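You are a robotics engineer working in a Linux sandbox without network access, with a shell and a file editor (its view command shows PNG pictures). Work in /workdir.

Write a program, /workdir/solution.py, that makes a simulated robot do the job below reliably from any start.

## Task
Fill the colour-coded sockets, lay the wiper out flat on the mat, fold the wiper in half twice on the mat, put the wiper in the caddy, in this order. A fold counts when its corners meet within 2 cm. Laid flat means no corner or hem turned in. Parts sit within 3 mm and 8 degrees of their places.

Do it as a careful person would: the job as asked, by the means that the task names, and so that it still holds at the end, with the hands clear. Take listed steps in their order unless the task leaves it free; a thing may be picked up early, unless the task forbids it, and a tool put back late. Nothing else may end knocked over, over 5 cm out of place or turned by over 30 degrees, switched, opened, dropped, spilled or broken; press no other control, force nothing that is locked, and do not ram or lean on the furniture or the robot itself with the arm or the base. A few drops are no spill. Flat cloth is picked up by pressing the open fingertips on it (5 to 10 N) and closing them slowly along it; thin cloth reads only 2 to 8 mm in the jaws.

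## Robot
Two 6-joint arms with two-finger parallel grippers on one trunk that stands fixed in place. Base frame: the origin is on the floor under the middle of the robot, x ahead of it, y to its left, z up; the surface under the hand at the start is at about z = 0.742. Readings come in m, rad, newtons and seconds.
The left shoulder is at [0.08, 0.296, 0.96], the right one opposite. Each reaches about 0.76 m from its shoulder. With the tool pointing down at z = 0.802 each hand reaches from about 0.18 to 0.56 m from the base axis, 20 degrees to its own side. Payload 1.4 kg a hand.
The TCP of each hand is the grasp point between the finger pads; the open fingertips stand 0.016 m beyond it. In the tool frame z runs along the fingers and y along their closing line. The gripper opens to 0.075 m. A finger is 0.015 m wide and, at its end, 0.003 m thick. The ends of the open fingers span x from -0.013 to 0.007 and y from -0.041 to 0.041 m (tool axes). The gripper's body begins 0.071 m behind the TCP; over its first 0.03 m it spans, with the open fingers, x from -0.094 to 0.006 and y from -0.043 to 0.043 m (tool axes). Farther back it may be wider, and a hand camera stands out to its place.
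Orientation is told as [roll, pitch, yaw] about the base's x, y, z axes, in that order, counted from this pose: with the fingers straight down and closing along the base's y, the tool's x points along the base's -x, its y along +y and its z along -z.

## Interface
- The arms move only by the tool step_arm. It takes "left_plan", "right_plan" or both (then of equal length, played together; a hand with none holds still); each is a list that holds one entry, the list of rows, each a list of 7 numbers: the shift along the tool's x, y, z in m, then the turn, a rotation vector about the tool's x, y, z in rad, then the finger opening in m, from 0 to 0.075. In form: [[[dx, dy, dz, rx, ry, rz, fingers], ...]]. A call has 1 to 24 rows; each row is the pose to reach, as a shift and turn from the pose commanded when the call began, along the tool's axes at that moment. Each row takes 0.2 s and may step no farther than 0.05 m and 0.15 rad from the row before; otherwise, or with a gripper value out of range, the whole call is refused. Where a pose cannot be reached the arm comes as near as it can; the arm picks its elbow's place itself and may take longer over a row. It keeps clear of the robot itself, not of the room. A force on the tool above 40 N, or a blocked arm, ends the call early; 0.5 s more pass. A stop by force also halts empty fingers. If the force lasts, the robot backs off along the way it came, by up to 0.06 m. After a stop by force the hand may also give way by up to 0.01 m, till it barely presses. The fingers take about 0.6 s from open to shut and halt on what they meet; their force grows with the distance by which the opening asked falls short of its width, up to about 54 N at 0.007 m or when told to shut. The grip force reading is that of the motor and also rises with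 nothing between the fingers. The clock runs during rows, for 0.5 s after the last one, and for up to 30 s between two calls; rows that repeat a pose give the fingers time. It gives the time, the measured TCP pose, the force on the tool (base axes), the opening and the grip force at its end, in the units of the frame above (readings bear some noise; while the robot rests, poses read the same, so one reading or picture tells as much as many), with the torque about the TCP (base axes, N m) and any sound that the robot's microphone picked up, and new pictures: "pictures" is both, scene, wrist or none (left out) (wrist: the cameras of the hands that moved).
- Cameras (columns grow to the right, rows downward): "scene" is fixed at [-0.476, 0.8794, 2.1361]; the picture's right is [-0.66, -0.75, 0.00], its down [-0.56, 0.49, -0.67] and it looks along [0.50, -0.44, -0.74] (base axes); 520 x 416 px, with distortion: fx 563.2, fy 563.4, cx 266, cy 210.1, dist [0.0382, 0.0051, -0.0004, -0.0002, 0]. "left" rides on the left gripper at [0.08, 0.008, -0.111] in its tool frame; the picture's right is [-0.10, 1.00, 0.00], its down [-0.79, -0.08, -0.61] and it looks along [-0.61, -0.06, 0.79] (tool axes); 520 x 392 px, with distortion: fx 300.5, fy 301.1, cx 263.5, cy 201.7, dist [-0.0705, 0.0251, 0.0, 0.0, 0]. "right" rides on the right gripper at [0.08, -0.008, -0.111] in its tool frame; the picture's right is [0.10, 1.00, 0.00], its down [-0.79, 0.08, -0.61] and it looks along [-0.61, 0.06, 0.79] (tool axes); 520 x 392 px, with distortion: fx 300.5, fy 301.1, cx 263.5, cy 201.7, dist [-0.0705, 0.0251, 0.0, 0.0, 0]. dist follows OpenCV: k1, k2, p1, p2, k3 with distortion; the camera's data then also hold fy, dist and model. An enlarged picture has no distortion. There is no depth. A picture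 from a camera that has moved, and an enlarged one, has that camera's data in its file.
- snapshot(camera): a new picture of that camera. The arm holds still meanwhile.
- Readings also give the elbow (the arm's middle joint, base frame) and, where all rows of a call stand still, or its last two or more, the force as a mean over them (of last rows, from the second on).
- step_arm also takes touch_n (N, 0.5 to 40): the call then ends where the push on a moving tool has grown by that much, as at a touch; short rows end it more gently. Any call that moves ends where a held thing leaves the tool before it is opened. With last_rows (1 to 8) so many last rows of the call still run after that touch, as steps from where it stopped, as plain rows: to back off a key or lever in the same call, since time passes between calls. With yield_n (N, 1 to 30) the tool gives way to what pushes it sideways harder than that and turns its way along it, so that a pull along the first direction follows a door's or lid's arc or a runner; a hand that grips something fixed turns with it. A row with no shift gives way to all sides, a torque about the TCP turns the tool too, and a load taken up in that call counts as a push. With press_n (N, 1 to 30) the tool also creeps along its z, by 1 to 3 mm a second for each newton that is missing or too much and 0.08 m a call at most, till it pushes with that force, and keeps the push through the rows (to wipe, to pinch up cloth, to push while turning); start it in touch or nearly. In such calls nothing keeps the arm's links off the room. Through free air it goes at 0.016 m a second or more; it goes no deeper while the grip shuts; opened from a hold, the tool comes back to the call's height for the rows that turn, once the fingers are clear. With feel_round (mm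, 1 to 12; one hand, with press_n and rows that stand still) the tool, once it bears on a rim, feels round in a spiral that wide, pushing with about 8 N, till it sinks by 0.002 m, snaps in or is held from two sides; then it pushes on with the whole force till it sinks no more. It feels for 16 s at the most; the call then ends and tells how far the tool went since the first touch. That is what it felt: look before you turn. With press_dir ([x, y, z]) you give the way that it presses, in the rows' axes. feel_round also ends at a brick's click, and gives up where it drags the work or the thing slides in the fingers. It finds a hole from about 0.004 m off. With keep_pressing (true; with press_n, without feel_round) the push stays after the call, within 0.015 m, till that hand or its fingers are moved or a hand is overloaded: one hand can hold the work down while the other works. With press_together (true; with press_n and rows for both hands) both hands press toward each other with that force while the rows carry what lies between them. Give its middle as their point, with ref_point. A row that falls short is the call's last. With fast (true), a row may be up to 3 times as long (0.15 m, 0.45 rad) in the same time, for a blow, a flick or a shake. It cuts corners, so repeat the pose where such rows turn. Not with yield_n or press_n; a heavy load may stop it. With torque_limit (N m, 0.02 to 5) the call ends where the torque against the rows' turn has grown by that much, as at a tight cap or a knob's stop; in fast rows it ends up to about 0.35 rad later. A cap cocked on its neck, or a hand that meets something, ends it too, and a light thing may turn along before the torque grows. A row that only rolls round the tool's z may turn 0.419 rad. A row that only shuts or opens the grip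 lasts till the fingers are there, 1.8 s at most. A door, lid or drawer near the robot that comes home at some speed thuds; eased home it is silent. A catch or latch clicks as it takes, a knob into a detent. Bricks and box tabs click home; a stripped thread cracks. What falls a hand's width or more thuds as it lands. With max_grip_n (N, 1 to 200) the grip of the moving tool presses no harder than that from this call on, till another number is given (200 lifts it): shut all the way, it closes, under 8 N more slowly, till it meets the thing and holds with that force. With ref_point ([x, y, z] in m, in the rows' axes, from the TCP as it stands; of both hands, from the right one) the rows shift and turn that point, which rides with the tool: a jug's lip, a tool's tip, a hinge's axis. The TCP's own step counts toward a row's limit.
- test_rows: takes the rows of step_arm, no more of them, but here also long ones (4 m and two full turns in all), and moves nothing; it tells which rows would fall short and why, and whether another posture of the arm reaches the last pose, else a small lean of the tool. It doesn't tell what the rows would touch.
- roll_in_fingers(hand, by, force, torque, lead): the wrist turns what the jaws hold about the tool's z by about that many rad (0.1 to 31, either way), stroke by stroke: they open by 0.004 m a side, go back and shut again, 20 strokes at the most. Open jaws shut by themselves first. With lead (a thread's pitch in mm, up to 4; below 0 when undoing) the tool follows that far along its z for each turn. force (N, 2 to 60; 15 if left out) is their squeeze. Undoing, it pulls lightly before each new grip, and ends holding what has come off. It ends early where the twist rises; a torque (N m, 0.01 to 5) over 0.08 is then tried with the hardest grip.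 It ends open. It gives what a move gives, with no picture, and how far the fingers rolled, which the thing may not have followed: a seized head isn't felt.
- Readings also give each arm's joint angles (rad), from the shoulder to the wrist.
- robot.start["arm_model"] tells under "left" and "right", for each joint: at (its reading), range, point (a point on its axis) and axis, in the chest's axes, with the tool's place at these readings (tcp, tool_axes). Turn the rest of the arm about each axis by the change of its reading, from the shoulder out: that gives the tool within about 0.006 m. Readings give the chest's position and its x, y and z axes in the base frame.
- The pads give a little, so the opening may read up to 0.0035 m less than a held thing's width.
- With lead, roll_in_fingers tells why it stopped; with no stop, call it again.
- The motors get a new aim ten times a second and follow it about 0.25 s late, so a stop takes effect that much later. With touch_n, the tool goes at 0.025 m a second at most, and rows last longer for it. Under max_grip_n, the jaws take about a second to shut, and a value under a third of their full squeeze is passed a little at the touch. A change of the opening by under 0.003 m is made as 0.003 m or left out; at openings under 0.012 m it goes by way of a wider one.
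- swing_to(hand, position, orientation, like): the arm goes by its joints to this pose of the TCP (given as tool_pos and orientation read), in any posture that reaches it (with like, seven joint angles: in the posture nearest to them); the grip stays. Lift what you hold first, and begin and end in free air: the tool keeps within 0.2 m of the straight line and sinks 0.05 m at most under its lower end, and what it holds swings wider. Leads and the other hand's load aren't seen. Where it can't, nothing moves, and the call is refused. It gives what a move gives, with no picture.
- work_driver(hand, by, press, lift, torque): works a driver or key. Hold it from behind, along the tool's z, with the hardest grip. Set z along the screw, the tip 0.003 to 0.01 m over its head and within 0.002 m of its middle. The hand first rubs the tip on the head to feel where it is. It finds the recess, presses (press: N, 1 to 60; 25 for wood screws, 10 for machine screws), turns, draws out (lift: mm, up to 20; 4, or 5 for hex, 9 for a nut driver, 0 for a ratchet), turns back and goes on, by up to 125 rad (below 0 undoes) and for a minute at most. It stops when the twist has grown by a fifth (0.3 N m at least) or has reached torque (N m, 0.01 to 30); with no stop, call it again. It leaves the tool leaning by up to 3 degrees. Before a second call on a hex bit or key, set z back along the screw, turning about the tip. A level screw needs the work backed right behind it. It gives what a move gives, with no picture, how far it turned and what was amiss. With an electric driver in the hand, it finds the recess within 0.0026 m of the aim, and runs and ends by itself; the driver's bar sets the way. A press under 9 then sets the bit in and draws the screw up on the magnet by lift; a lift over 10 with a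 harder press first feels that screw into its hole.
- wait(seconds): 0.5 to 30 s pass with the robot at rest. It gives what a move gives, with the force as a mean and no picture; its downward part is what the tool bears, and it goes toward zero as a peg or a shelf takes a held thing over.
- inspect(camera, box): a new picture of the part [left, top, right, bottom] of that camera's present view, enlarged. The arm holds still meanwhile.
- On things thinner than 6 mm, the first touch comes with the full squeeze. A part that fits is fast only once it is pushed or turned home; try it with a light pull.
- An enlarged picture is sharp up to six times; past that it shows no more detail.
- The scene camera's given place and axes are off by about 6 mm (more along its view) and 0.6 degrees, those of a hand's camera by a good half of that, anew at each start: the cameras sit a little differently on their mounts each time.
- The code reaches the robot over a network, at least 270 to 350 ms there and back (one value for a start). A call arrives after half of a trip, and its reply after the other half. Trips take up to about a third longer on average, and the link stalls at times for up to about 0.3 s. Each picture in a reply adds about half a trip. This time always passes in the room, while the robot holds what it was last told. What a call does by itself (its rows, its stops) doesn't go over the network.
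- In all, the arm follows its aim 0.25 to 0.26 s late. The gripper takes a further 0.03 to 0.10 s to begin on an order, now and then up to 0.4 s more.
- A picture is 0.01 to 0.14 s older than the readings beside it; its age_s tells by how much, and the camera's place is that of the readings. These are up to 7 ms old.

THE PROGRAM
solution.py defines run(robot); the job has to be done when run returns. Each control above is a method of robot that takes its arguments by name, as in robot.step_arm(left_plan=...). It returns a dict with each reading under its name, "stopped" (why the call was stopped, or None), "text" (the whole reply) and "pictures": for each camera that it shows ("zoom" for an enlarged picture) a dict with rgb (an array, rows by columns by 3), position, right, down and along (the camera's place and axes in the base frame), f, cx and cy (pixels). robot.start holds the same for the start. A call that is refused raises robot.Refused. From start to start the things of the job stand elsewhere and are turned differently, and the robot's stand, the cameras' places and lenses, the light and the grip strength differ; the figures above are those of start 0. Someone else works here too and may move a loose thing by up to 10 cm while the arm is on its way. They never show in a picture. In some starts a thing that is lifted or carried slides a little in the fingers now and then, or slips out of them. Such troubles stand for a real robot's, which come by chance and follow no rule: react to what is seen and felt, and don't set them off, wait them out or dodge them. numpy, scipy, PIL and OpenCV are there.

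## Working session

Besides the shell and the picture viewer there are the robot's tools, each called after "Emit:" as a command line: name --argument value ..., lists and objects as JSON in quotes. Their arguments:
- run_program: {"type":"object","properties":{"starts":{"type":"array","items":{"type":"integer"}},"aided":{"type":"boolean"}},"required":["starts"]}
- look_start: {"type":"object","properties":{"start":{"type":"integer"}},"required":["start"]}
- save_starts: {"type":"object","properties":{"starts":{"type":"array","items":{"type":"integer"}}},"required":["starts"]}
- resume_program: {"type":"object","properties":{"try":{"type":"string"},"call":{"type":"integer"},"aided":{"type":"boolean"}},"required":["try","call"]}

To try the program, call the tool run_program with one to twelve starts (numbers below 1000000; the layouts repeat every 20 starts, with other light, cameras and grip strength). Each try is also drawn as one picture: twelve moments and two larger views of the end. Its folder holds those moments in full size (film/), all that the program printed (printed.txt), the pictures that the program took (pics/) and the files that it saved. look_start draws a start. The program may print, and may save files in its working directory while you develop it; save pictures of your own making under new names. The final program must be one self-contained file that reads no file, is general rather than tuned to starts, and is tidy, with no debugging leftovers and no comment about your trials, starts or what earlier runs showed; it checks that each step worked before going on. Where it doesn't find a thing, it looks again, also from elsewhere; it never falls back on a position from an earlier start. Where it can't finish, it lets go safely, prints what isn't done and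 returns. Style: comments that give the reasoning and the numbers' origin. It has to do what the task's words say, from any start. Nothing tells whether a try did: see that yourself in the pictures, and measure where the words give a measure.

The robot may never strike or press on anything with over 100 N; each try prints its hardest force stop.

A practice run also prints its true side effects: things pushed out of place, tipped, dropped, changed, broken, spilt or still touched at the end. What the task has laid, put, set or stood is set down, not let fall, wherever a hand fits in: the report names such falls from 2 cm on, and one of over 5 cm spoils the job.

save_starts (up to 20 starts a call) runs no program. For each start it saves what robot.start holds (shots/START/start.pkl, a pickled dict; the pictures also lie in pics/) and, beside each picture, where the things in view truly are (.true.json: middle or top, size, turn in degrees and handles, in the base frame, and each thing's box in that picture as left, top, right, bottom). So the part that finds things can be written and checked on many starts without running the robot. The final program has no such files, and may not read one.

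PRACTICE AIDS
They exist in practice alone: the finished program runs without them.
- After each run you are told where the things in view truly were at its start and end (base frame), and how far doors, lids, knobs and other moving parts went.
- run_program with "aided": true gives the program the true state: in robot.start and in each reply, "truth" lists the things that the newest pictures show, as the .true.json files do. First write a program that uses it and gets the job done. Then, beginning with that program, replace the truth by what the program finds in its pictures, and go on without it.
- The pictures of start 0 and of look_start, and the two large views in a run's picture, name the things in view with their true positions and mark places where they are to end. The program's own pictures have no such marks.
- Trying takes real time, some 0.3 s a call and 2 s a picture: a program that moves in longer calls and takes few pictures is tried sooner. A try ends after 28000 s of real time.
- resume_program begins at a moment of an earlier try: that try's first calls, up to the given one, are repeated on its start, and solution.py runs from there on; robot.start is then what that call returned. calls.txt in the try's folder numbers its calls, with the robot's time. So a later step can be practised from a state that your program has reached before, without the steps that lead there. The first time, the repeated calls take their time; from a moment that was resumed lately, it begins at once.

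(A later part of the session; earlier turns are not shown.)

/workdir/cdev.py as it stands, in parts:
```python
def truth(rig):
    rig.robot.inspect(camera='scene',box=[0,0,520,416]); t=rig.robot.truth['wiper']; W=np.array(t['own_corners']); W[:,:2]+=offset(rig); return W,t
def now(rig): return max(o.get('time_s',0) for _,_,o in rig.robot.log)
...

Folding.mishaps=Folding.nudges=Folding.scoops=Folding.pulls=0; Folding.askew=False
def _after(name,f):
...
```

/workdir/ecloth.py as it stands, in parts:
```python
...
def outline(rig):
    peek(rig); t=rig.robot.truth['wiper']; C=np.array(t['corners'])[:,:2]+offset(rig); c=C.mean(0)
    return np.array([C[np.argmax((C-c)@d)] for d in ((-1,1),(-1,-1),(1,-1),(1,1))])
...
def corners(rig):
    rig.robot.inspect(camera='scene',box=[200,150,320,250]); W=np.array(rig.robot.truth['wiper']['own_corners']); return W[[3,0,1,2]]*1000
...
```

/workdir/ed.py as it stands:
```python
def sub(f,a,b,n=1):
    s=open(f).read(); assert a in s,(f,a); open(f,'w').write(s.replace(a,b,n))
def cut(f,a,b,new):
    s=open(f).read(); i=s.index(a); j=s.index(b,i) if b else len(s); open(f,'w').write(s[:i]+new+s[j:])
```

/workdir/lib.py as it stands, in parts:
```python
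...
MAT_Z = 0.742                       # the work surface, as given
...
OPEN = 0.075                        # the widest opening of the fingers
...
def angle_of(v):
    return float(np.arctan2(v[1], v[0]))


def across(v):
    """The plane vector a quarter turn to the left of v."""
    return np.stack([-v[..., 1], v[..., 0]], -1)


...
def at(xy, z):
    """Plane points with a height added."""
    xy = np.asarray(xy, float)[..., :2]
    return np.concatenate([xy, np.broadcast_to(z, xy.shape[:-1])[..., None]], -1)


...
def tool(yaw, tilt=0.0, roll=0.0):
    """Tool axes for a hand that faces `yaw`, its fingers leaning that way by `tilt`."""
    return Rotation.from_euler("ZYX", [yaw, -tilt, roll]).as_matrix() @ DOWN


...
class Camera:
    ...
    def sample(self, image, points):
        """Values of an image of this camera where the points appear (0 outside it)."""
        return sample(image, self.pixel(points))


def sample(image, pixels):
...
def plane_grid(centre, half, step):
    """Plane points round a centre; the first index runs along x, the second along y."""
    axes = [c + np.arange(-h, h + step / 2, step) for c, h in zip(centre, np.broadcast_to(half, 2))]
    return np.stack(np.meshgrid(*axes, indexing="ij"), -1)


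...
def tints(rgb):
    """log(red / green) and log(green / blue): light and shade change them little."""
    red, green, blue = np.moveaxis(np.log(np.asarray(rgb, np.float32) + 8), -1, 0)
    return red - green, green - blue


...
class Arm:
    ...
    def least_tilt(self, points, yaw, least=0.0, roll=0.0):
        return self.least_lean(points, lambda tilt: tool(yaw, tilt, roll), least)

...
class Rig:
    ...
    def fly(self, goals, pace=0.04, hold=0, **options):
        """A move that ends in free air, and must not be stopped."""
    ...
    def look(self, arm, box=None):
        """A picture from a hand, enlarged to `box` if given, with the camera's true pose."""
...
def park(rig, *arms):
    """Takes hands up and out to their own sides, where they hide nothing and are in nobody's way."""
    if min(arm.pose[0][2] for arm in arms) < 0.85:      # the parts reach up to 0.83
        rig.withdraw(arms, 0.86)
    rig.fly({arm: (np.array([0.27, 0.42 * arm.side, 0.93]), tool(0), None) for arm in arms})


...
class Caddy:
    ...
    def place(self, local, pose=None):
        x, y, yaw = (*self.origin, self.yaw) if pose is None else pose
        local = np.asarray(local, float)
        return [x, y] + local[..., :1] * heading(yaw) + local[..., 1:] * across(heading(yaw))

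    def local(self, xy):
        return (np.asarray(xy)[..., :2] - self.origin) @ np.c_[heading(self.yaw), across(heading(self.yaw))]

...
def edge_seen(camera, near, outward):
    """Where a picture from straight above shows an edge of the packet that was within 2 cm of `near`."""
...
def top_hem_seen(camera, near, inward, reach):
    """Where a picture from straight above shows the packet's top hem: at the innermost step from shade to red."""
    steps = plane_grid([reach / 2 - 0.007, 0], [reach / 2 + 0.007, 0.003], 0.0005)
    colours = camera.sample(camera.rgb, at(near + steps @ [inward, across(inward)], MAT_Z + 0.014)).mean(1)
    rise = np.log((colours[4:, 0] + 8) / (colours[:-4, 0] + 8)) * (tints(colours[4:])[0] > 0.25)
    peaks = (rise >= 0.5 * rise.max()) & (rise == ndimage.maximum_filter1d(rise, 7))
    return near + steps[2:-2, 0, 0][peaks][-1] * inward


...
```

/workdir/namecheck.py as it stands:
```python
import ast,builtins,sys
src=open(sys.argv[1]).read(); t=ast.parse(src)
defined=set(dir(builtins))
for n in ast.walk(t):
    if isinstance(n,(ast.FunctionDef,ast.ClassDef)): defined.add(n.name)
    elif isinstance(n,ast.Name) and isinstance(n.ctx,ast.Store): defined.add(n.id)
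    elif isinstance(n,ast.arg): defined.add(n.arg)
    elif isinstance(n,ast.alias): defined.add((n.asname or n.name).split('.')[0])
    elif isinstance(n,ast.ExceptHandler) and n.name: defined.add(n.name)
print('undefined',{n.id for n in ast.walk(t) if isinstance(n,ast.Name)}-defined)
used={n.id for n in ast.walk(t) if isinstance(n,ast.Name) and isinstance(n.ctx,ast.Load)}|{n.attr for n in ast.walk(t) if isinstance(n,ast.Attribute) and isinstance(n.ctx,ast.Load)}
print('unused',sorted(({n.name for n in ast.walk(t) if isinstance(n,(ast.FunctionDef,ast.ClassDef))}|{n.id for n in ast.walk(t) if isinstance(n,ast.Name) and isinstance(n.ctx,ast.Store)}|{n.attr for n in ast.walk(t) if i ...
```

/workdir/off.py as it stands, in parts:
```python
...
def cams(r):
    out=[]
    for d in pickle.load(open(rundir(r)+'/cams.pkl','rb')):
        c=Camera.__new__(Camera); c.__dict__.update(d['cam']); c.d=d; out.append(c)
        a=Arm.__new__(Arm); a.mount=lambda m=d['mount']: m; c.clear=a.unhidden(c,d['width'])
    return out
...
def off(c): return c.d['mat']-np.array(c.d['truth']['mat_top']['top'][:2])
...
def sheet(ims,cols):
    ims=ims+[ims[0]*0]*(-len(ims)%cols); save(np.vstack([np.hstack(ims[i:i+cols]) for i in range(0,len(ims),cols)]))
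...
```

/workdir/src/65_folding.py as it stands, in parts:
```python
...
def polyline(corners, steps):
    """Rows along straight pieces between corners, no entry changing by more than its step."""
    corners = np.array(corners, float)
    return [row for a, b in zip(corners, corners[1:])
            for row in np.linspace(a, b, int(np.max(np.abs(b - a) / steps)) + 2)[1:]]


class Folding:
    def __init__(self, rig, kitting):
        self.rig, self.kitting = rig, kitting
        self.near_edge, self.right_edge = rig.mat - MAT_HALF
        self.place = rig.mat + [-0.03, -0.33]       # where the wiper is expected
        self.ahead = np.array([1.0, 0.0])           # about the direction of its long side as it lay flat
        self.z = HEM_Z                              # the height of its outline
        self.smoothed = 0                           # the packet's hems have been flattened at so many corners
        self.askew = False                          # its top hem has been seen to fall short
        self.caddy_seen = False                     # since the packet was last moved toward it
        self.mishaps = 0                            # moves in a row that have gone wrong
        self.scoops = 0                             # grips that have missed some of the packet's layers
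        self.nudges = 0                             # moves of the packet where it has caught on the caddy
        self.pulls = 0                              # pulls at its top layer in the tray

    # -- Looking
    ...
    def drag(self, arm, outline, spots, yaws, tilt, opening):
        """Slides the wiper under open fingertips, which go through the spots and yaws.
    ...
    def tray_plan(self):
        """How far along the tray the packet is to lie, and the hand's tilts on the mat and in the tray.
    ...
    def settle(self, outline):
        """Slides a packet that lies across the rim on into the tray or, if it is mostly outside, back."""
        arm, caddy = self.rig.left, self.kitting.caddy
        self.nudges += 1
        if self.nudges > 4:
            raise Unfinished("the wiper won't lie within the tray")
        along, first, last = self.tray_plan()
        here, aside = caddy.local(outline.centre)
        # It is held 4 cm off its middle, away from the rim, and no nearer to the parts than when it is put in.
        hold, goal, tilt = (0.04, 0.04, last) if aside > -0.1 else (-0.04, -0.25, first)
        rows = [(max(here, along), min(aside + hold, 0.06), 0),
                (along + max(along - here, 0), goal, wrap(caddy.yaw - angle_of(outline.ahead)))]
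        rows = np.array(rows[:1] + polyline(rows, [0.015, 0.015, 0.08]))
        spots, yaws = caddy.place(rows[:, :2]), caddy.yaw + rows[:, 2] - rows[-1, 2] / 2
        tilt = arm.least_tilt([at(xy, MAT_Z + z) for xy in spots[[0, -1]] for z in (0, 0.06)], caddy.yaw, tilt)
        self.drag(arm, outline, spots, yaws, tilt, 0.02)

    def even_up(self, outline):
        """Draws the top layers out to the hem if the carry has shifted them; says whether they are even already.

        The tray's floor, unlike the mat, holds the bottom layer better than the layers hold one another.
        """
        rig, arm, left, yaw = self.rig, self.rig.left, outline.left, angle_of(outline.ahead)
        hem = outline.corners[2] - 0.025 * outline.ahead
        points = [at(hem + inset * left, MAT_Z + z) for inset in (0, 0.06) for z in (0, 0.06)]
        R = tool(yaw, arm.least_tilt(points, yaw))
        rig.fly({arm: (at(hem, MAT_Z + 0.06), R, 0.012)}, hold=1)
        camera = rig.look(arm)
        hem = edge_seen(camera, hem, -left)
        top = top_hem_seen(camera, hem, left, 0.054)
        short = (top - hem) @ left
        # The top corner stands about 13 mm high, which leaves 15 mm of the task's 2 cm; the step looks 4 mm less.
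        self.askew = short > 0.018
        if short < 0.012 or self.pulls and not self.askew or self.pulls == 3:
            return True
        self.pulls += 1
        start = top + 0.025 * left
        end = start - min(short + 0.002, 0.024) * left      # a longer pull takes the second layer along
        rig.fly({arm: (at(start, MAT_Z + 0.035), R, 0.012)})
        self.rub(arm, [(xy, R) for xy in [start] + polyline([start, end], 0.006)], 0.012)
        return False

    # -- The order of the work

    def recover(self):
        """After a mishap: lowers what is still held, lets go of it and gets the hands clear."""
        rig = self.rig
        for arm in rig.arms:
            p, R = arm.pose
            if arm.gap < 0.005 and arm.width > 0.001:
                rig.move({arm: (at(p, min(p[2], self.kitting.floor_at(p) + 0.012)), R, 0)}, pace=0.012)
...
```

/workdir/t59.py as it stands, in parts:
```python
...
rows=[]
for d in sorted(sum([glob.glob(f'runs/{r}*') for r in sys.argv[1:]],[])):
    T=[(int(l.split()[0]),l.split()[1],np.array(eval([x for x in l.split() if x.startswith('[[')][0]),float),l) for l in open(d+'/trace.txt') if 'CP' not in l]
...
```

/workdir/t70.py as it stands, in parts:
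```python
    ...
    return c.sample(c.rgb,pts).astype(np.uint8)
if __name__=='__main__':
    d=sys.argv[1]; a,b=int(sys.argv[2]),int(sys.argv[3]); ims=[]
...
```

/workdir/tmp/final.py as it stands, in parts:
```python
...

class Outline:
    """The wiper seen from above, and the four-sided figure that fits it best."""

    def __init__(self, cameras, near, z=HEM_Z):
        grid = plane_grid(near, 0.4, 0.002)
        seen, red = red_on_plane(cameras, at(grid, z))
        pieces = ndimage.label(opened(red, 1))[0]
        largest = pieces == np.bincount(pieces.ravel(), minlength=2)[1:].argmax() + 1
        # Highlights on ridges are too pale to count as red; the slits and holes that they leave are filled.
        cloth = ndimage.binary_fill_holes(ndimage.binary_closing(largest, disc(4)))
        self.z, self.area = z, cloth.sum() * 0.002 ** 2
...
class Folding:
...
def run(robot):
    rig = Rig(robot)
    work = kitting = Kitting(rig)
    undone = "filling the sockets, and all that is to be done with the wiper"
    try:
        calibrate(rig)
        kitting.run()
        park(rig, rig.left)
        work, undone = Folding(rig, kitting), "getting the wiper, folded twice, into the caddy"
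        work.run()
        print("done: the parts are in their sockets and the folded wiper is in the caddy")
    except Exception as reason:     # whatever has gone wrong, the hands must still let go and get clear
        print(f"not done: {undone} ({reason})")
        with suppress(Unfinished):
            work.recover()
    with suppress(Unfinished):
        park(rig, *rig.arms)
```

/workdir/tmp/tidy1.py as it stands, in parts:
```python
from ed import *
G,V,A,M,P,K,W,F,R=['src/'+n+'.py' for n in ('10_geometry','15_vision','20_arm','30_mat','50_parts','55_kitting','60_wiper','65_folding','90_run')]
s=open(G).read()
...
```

View /workdir/tmp/a.png

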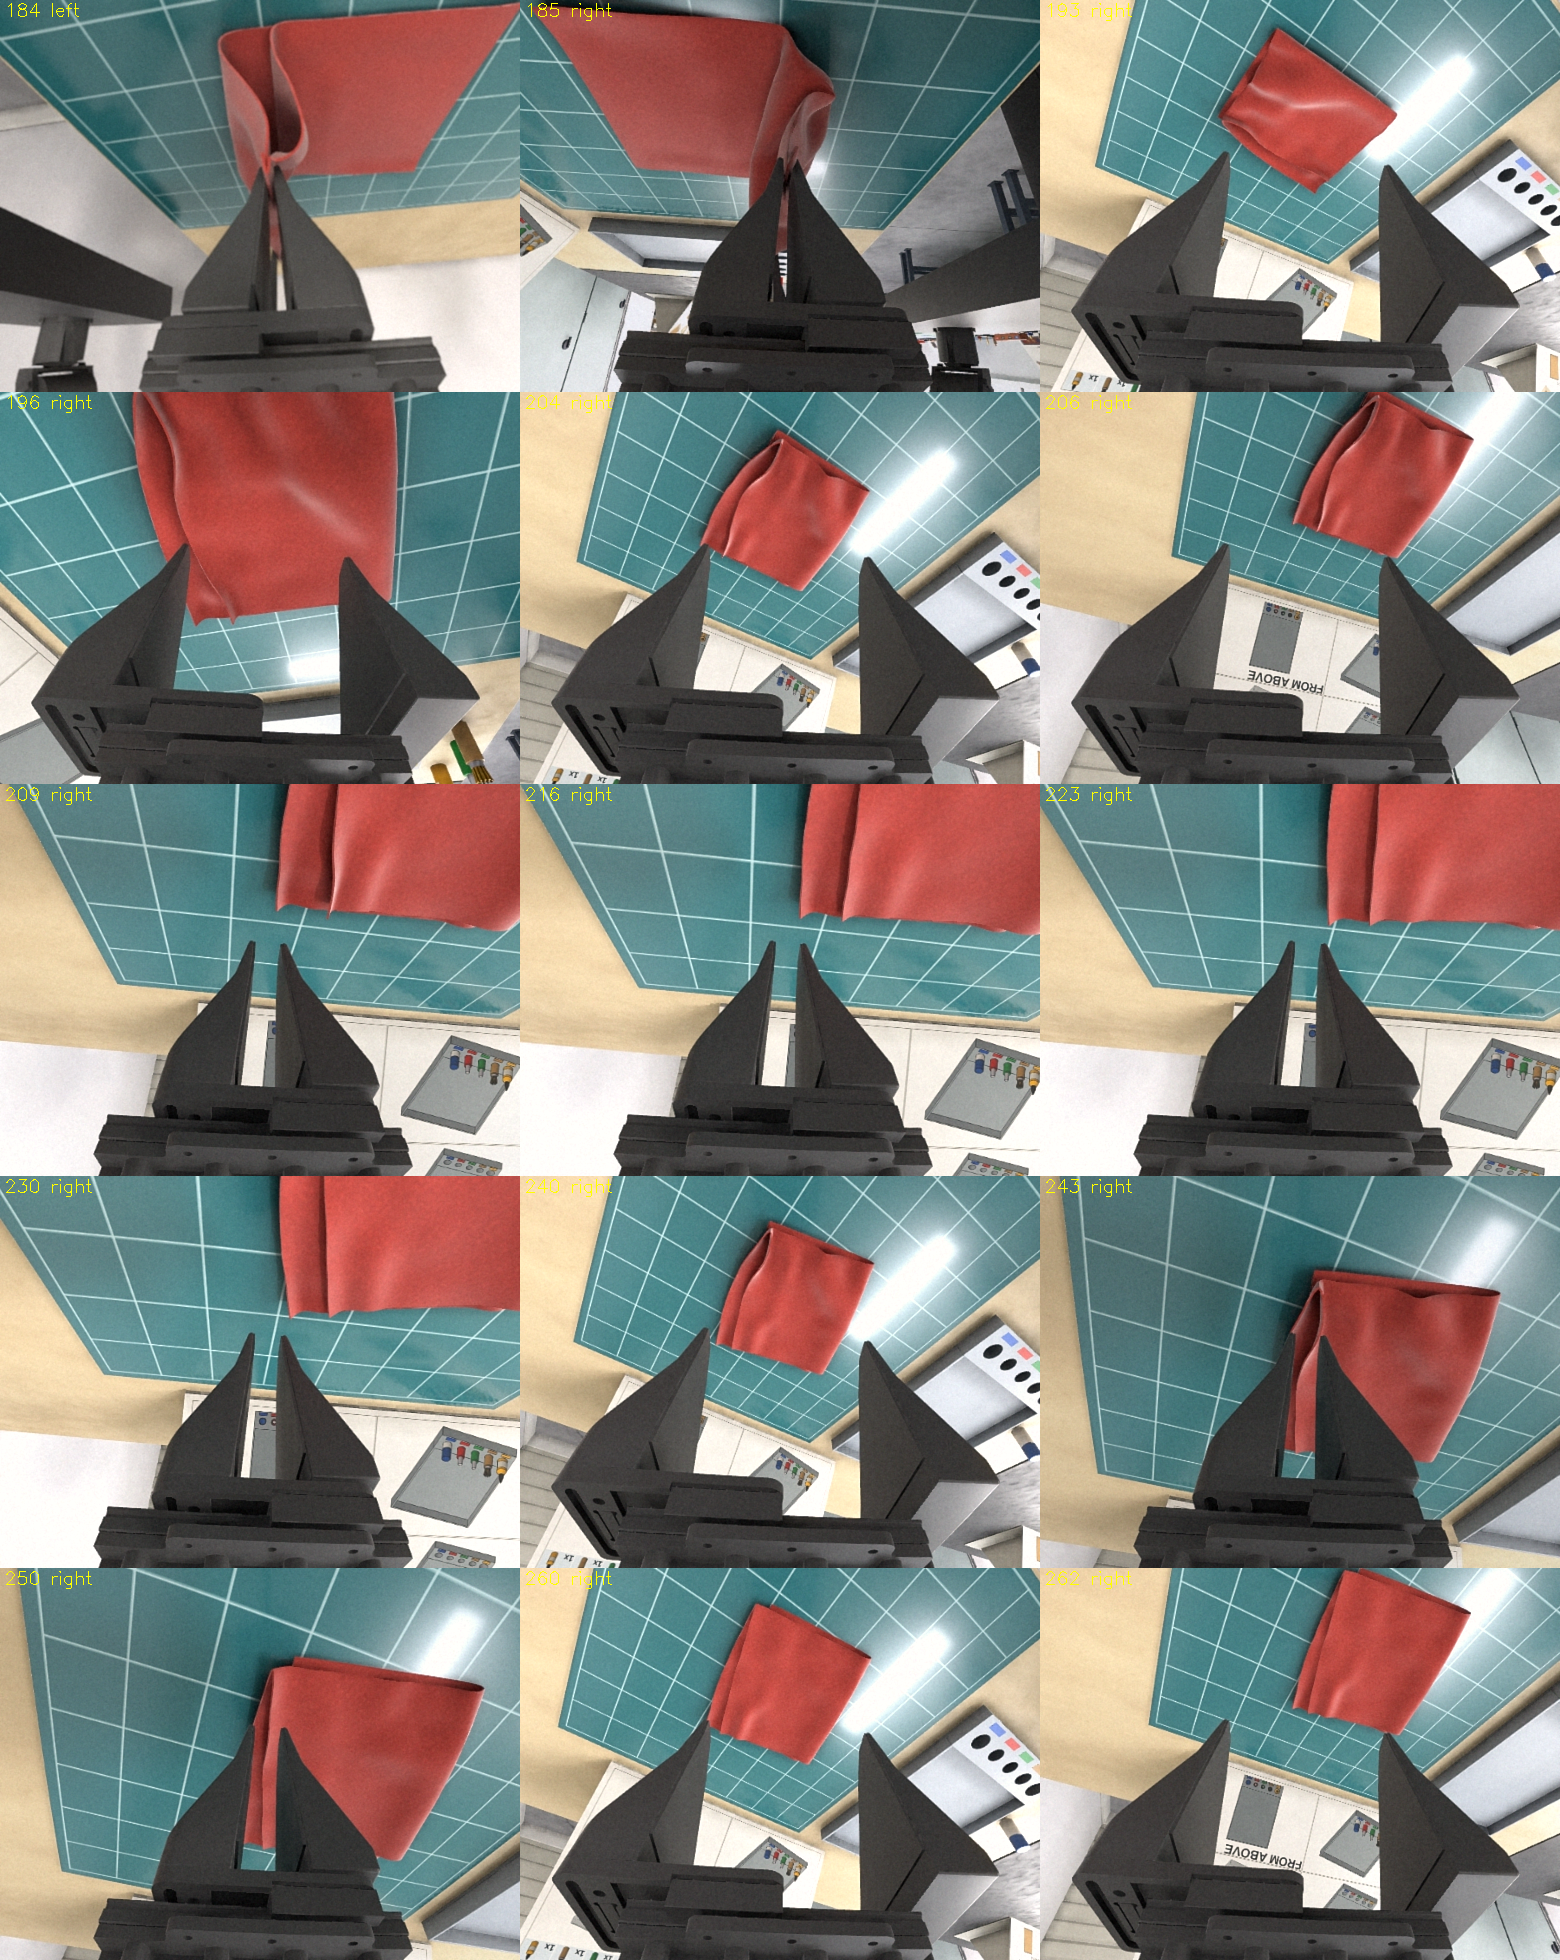

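```bash
cd /workdir; cat > t71.py <<'EOF'
from off import *
def data(runs):
    out=[]
    for d in sorted(sum([glob.glob(f'runs/{r}*') for r in runs],[])):
        try: cs=cams(d)
        except Exception as e: continue
        for c in cs:
            if 'ref' in c.d and c.d['arm']=='left' and 'wiper' in c.d['truth']:
                W=np.array(c.d['truth']['wiper']['own_corners']); W[:,:2]+=off(c); top,inward=c.d['ref']
                out.append((d[5:].replace('start',''),c,W,top,inward))
    return out
if __name__=='__main__':
    D=data(sys.argv[1:]); ims=[]
    for name,c,W,top,inward in D:
        ahead=-across(inward); o=W[1,:2]
        g=plane_grid([-0.022,0.012],[0.034,0.036],0.0004); B=np.array([ahead,inward])
        im=c.sample(c.rgb,at(o+g@B,MAT_Z+0.013)).astype(np.uint8).copy()
        def px(p): q=(p[:2]-o)@B.T; return int((q[1]+0.024)/0.0004),int((q[0]+0.056)/0.0004)
        for i,col in zip((1,2,3,0),((0,0,0),(0,0,255),(0,255,0),(255,255,0))): cv2.circle(im,(px(W[i])[0],165),2,col,-1)
        cv2.circle(im,px(top),2,(255,255,255),-1)
        cv2.putText(im,name,(2,10),0,0.4,(255,255,255),1); ims.append(im)
    print(len(ims)); sheet(ims,9)
EOF
python t71.py 185 186 187
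```

```text
76
```

View /workdir/tmp/a.png

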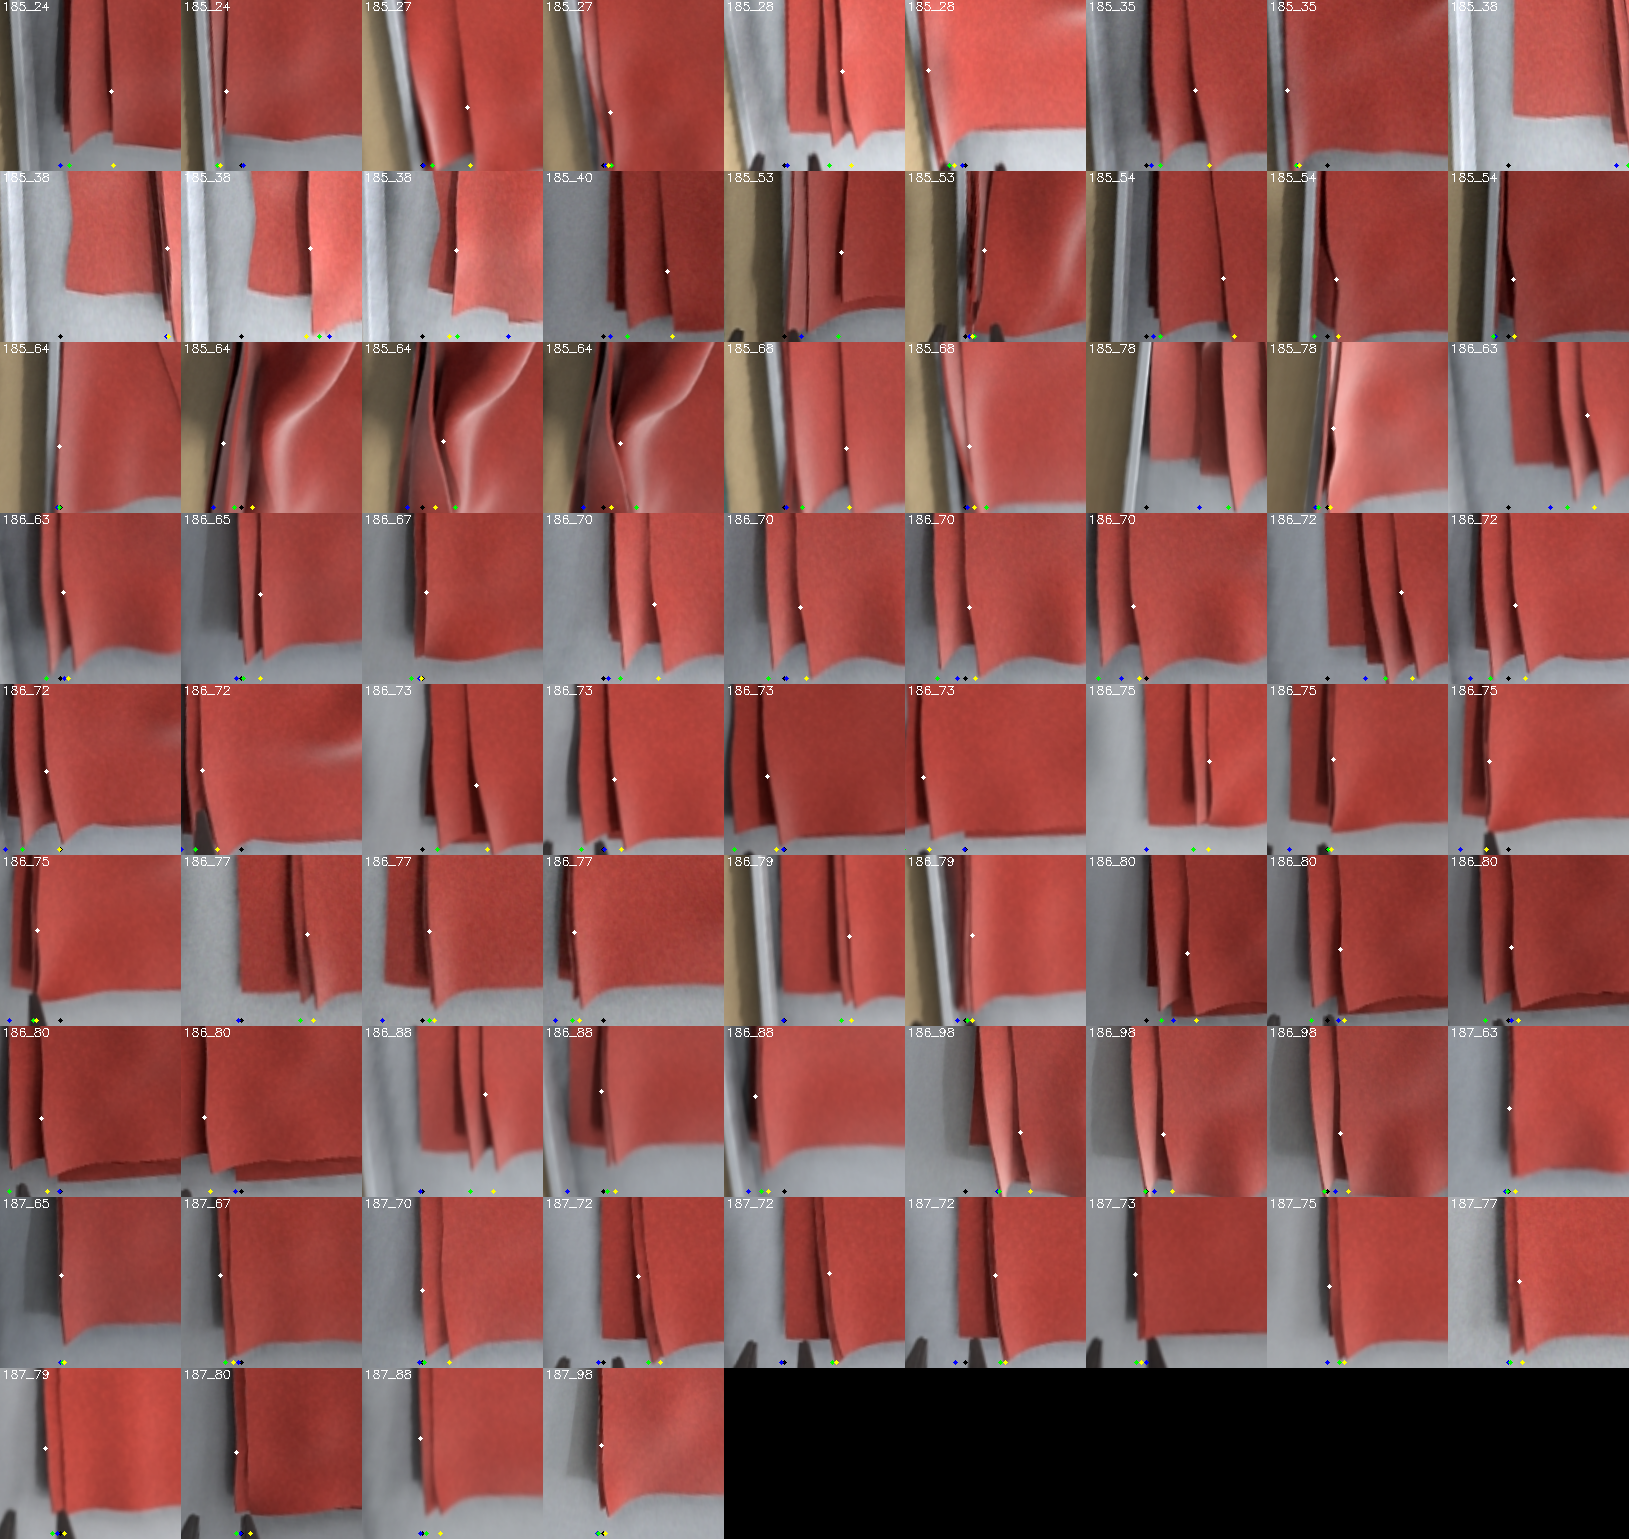

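```bash
cd /workdir; cat > t72.py <<'EOF'
from off import *
rows=[]
for d in sorted(sum([glob.glob(f'runs/{r}*') for r in ('185','186','187','189')],[])):
    try: cs=cams(d)
    except Exception as e: continue
    for c in cs:
        if 'ref' in c.d and 'wiper' in c.d['truth']:
            W=np.array(c.d['truth']['wiper']['own_corners']); W[:,:2]+=off(c); top,inward=c.d['ref']
            ahead=-across(inward); far=(W[1,:2]-top)@ahead<0.06
            try: hem=edge_seen(c,top-inward*min(max((top-W[:,:2])@inward),0.03),-inward)
            except Unfinished: continue
            reach=0.054 if c.d['arm']=='left' else 0.032
            steps=plane_grid([reach/2-0.007,0],[reach/2+0.007,0.003],0.0005)
            col=c.sample(c.rgb,at(hem+steps@[inward,across(inward)],MAT_Z+0.014)).mean(1)
            rows.append((d[5:],c.d['arm'],far,col,steps[2:-2,0,0],((W[:,:2]-hem)@inward)[[1,2,3,0]],(top-hem)@inward))
pickle.dump(rows,open('tmp/hems.pkl','wb'))
EOF
python t72.py; cat > t73.py <<'EOF'
from off import *
rows=pickle.load(open('tmp/hems.pkl','rb'))
def det(col,s,share,cap):
    rise=np.log((col[4:,0]+8)/(col[:-4,0]+8))*(tints(col[4:])[0]>0.25)
    peaks=(rise>=min(share*rise.max(),cap))&(rise==ndimage.maximum_filter1d(rise,7)); return s[peaks][-1]
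for arm,far in (('left',True),('right',True),('right',False)):
    R=[r for r in rows if r[1]==arm and r[2]==far]; print(arm,far,len(R))
    for cap in (9,0.2,0.15,0.1,0.07,0.05,0.04,0.03):
        e=np.array([det(r[3],r[4],0.5,cap)-(max(r[5][2:]) if far else r[6]) for r in R])*1e3
        print(cap,'med %.1f'%np.median(e),'low',np.sort(e)[:6].round(),'high',np.sort(e)[-6:].round())
EOF
python t73.py
```

```text
left True 76
9 med -2.5 low [-75. -46. -12. -11. -10.  -9.] high [1. 1. 1. 2. 2. 4.]
0.2 med -2.3 low [-75. -46. -10.  -7.  -6.  -6.] high [1. 1. 2. 2. 3. 4.]
0.15 med -2.3 low [-75. -46. -10.  -7.  -6.  -6.] high [1. 1. 2. 2. 3. 4.]
0.1 med -2.3 low [-46. -21. -10.  -7.  -6.  -6.] high [1. 1. 2. 2. 3. 4.]
0.07 med -2.3 low [-46. -21. -10.  -7.  -6.  -6.] high [ 1.  1.  2.  2.  3. 34.]
0.05 med -2.2 low [-46. -21.  -7.  -6.  -6.  -6.] high [ 3. 23. 26. 28. 34. 35.]
0.04 med -2.0 low [-46. -21.  -7.  -6.  -6.  -6.] high [26. 28. 34. 34. 35. 35.]
0.03 med -1.5 low [-46. -21.  -7.  -6.  -6.  -6.] high [32. 34. 34. 35. 35. 38.]
right True 58
9 med -2.0 low [-9. -8. -8. -7. -6. -5.] high [0. 1. 1. 1. 2. 3.]
0.2 med -2.0 low [-9. -8. -8. -7. -6. -5.] high [0. 1. 1. 1. 2. 3.]
0.15 med -2.0 low [-9. -8. -8. -7. -6. -5.] high [0. 1. 1. 1. 2. 3.]
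0.1 med -2.0 low [-9. -8. -8. -7. -6. -5.] high [0. 1. 1. 1. 2. 3.]
0.07 med -2.0 low [-9. -8. -8. -7. -6. -5.] high [0. 1. 1. 1. 2. 3.]
0.05 med -2.0 low [-9. -8. -8. -7. -6. -5.] high [0. 1. 1. 1. 2. 3.]
0.04 med -1.7 low [-9. -8. -8. -7. -6. -5.] high [ 1.  2.  3. 18. 23. 23.]
0.03 med -1.7 low [-9. -8. -8. -7. -6. -5.] high [23. 23. 24. 24. 25. 28.]
right False 48
9 med 0.0 low [-0. -0. -0. -0. -0. -0.] high [0. 0. 0. 0. 0. 0.]
0.2 med 0.0 low [-0. -0. -0. -0. -0. -0.] high [0. 0. 0. 0. 0. 3.]
0.15 med 0.0 low [-0. -0. -0. -0. -0. -0.] high [0. 0. 0. 0. 0. 3.]
0.1 med 0.0 low [-0. -0. -0. -0. -0. -0.] high [0. 0. 0. 0. 0. 3.]
0.07 med 0.0 low [-0. -0. -0. -0. -0. -0.] high [0. 0. 0. 0. 0. 3.]
0.05 med 0.0 low [-0. -0. -0. -0. -0. -0.] high [0. 0. 0. 0. 0. 3.]
0.04 med 0.0 low [-0. -0. -0. -0. -0. -0.] high [0. 0. 0. 0. 3. 6.]
0.03 med 0.0 low [-0. -0. -0. -0. -0. -0.] high [ 0.  0.  3.  6. 24. 26.]
```

```bash
cd /workdir; sed -i 's/det(r\[3\],r\[4\],0.5,cap)/det(r[3],r[4],1,cap)/; s/for cap in (.*):/for cap in (0.12,0.1,0.09,0.08):/' t73.py; python t73.py
cat > tmp/e1.py <<'EOF'
from ed import *
W,F,R=['src/'+n+'.py' for n in ('60_wiper','65_folding','90_run')]
sub(W,'''    peaks = (rise >= 0.5 * rise.max()) & (rise == ndimage.maximum_filter1d(rise, 7))
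''','''    # Within 2 mm, wrinkles brighten the cloth by 0.07 at most.
    peaks = (rise >= min(0.09, rise.max())) & (rise == ndimage.maximum_filter1d(rise, 7))
''')
cut(F,'''    def even_up(self''','''    # -- The order of the work''','''    def even_up(self, outline):
        """Draws the top layers out to the hem if the carry has shifted them; says whether they are even already.

        The tray's floor, unlike the mat, holds the bottom layer better than the layers hold one another.  The
        fingers press on the packet's middle: near the open corner they would take the second layer along.
        """
        rig, arm, caddy, left = self.rig, self.rig.left, self.kitting.caddy, outline.left
        hem, yaw = outline.corners[2] - 0.025 * outline.ahead, angle_of(outline.ahead)
        points = [at(hem + inset * left, MAT_Z + z) for inset in (0, 0.06) for z in (0, 0.06)]
        rig.fly({arm: (at(hem, MAT_Z + 0.06), tool(yaw, arm.least_tilt(points, yaw)), 0.012)}, hold=1)
        camera = rig.look(arm)
        hem = edge_seen(camera, hem, -left)
        short = (top_hem_seen(camera, hem, left, 0.054) - hem) @ left
        # The top corner stands about 13 mm high, which leaves 15 mm of the task's 2 cm.
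        self.askew = short > 0.015
        # A step that a pull hardly changes lies between the two top layers; more pulls would draw both too far.
        if short < 0.008 or short > self.step - 0.004:
            return True
        self.step = short
        along, _, tilt = self.tray_plan()
        here, aside = caddy.local(outline.centre)
        start = caddy.place([max(here, along), aside])
        end = start - (short + 0.004) * left      # the top layer follows the fingers with 5 mm of lag
        tilt = arm.least_tilt([at(xy, MAT_Z + z) for xy in (start, end) for z in (0, 0.06)], caddy.yaw)
        spots = np.array([start] + polyline([start, end], 0.006))
        self.drag(arm, outline, spots, np.full(len(spots), caddy.yaw), tilt, 0.012)
        return False

''')
sub(F,"        along, _, tilt = self.tray_plan()\n        here, aside = caddy.local(outline.centre)\n        start = caddy.place([max(here, along), aside])","        here, aside = caddy.local(outline.centre)\n        start = caddy.place([max(here, self.tray_plan()[0]), aside])       # no nearer to the parts than when put in")
sub(F,'''        self.pulls = 0                              # pulls at its top layer in the tray
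''','''        self.step = np.inf                          # by how much its top hem fell short before the last pull
''')
sub(F,'''        self.step = short
        here''','''        here''')
sub(F,'''tilt, 0.012)
        return False

    # -- The order''','''tilt, 0.012)
        self.step = short
        return False

    # -- The order''')
sub(R,'''    with suppress(Unfinished):
        park(rig, *rig.arms)''','''    with suppress(Unfinished):
        park(rig, *rig.arms)
        # Over the empty mat the left hand leaves the caddy free to be seen and taken.
        rig.fly({rig.left: (np.array([0.3, 0.05, 0.96]), tool(0), OPEN)})''')
EOF
PYTHONPATH=. python tmp/e1.py; grep -n "pulls\|self.step" src/*.py; sed -n '/def even_up/,/The order/p' src/65_folding.py
```

```text
left True 76
0.12 med -2.3 low [-46. -21. -10.  -7.  -6.  -6.] high [1. 1. 2. 2. 3. 4.]
0.1 med -2.3 low [-46. -21. -10.  -7.  -6.  -6.] high [1. 1. 2. 2. 3. 4.]
0.09 med -2.3 low [-46. -21. -10.  -7.  -6.  -6.] high [1. 1. 2. 2. 3. 4.]
0.08 med -2.3 low [-46. -21. -10.  -7.  -6.  -6.] high [ 1.  1.  2.  2.  3. 30.]
right True 58
0.12 med -2.0 low [-9. -8. -8. -7. -6. -5.] high [0. 1. 1. 1. 2. 3.]
0.1 med -2.0 low [-9. -8. -8. -7. -6. -5.] high [0. 1. 1. 1. 2. 3.]
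0.09 med -2.0 low [-9. -8. -8. -7. -6. -5.] high [0. 1. 1. 1. 2. 3.]
0.08 med -2.0 low [-9. -8. -8. -7. -6. -5.] high [0. 1. 1. 1. 2. 3.]
right False 48
0.12 med 0.0 low [-0. -0. -0. -0. -0. -0.] high [0. 0. 0. 0. 0. 3.]
0.1 med 0.0 low [-0. -0. -0. -0. -0. -0.] high [0. 0. 0. 0. 0. 3.]
0.09 med 0.0 low [-0. -0. -0. -0. -0. -0.] high [0. 0. 0. 0. 0. 3.]
0.08 med 0.0 low [-0. -0. -0. -0. -0. -0.] high [0. 0. 0. 0. 0. 3.]
src/20_arm.py:283:            reply = self.step(plans, **options)
src/20_arm.py:358:        return self.step({arm: [[0] * 6 + [gap]] * rows for arm, gap in openings.items()}, **options)
src/65_folding.py:45:        self.step = np.inf                          # by how much its top hem fell short before the last pull
src/65_folding.py:560:        # A step that a pull hardly changes lies between the two top layers; more pulls would draw both too far.
src/65_folding.py:561:        if short < 0.008 or short > self.step - 0.004:
src/65_folding.py:569:        self.step = short
    def even_up(self, outline):
        """Draws the top layers out to the hem if the carry has shifted them; says whether they are even already.

        The tray's floor, unlike the mat, holds the bottom layer better than the layers hold one another.  The
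        fingers press on the packet's middle: near the open corner they would take the second layer along.
        """
        rig, arm, caddy, left = self.rig, self.rig.left, self.kitting.caddy, outline.left
        hem, yaw = outline.corners[2] - 0.025 * outline.ahead, angle_of(outline.ahead)
        points = [at(hem + inset * left, MAT_Z + z) for inset in (0, 0.06) for z in (0, 0.06)]
        rig.fly({arm: (at(hem, MAT_Z + 0.06), tool(yaw, arm.least_tilt(points, yaw)), 0.012)}, hold=1)
        camera = rig.look(arm)
        hem = edge_seen(camera, hem, -left)
        short = (top_hem_seen(camera, hem, left, 0.054) - hem) @ left
        # The top corner stands about 13 mm high, which leaves 15 mm of the task's 2 cm.
        self.askew = short > 0.015
        # A step that a pull hardly changes lies between the two top layers; more pulls would draw both too far.
        if short < 0.008 or short > self.step - 0.004:
            return True
        here, aside = caddy.local(outline.centre)
        start = caddy.place([max(here, self.tray_plan()[0]), aside])       # no nearer to the parts than when put in
        end = start - (short + 0.004) * left      # the top layer follows the fingers with 5 mm of lag
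        tilt = arm.least_tilt([at(xy, MAT_Z + z) for xy in (start, end) for z in (0, 0.06)], caddy.yaw)
        spots = np.array([start] + polyline([start, end], 0.006))
        self.drag(arm, outline, spots, np.full(len(spots), caddy.yaw), tilt, 0.012)
        self.step = short
        return False

    # -- The order of the work
```

```bash
cd /workdir; cat > tmp/e2.py <<'EOF'
from ed import *
W,F,R=['src/'+n+'.py' for n in ('60_wiper','65_folding','90_run')]
cut(W,'''    # Within 2 mm, wrinkles''','''

class Outline''','''    # Within 2 mm, a wrinkle brightens the cloth by 0.08 at most, and a hem by 0.2 or more.
    peaks = (rise > 0.15) & (rise == ndimage.maximum_filter1d(rise, 7))
    return near + max(steps[2:-2, 0, 0][peaks], default=0.0) * inward
''')
sub(F,"self.step = np.inf                          #","self.short = np.inf                         #")
sub(F,"short > self.step - 0.004","short > self.short - 0.004")
sub(F,"self.step = short","self.short = short")
EOF
PYTHONPATH=. python tmp/e2.py; sed -n '/^def top_hem_seen/,/^class/p' src/60_wiper.py
sed -i 's/Folding.pulls=0;/0; Folding.short=np.inf;/; s/Folding.scoops=0; Folding.short/Folding.scoops=0; Folding.short/' c2.py; head -3 c2.py
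cat > c10.py <<'EOF'
_cs=corner_seen; BIAS=[0]
def corner_seen(c,near,outward): return _cs(c,near,outward)+[BIAS[0],0]
_f2=Folding.fold_second
def _fold2(s,o):
    BIAS[0]=-0.005
    try: _f2(s,o)
    finally: BIAS[0]=0
Folding.fold_second=_fold2
EOF
./mk.sh cdev.py c2.py c10.py; cat src/*.py > tmp/final.py; python namecheck.py tmp/final.py; awk 'length>120 {print NR": "length}' tmp/final.py
```

```text
def top_hem_seen(camera, near, inward, reach):
    """Where a picture from straight above shows the packet's top hem: at the innermost step from shade to red."""
    steps = plane_grid([reach / 2 - 0.007, 0], [reach / 2 + 0.007, 0.003], 0.0005)
    colours = camera.sample(camera.rgb, at(near + steps @ [inward, across(inward)], MAT_Z + 0.014)).mean(1)
    rise = np.log((colours[4:, 0] + 8) / (colours[:-4, 0] + 8)) * (tints(colours[4:])[0] > 0.25)
    # Within 2 mm, a wrinkle brightens the cloth by 0.08 at most, and a hem by 0.2 or more.
    peaks = (rise > 0.15) & (rise == ndimage.maximum_filter1d(rise, 7))
    return near + max(steps[2:-2, 0, 0][peaks], default=0.0) * inward


class Outline:
VERBOSE=0
def startno(): return int(os.getcwd().split('start')[-1])
_adv=Folding.advance
undefined set()
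unused ['_', '__init__']
```

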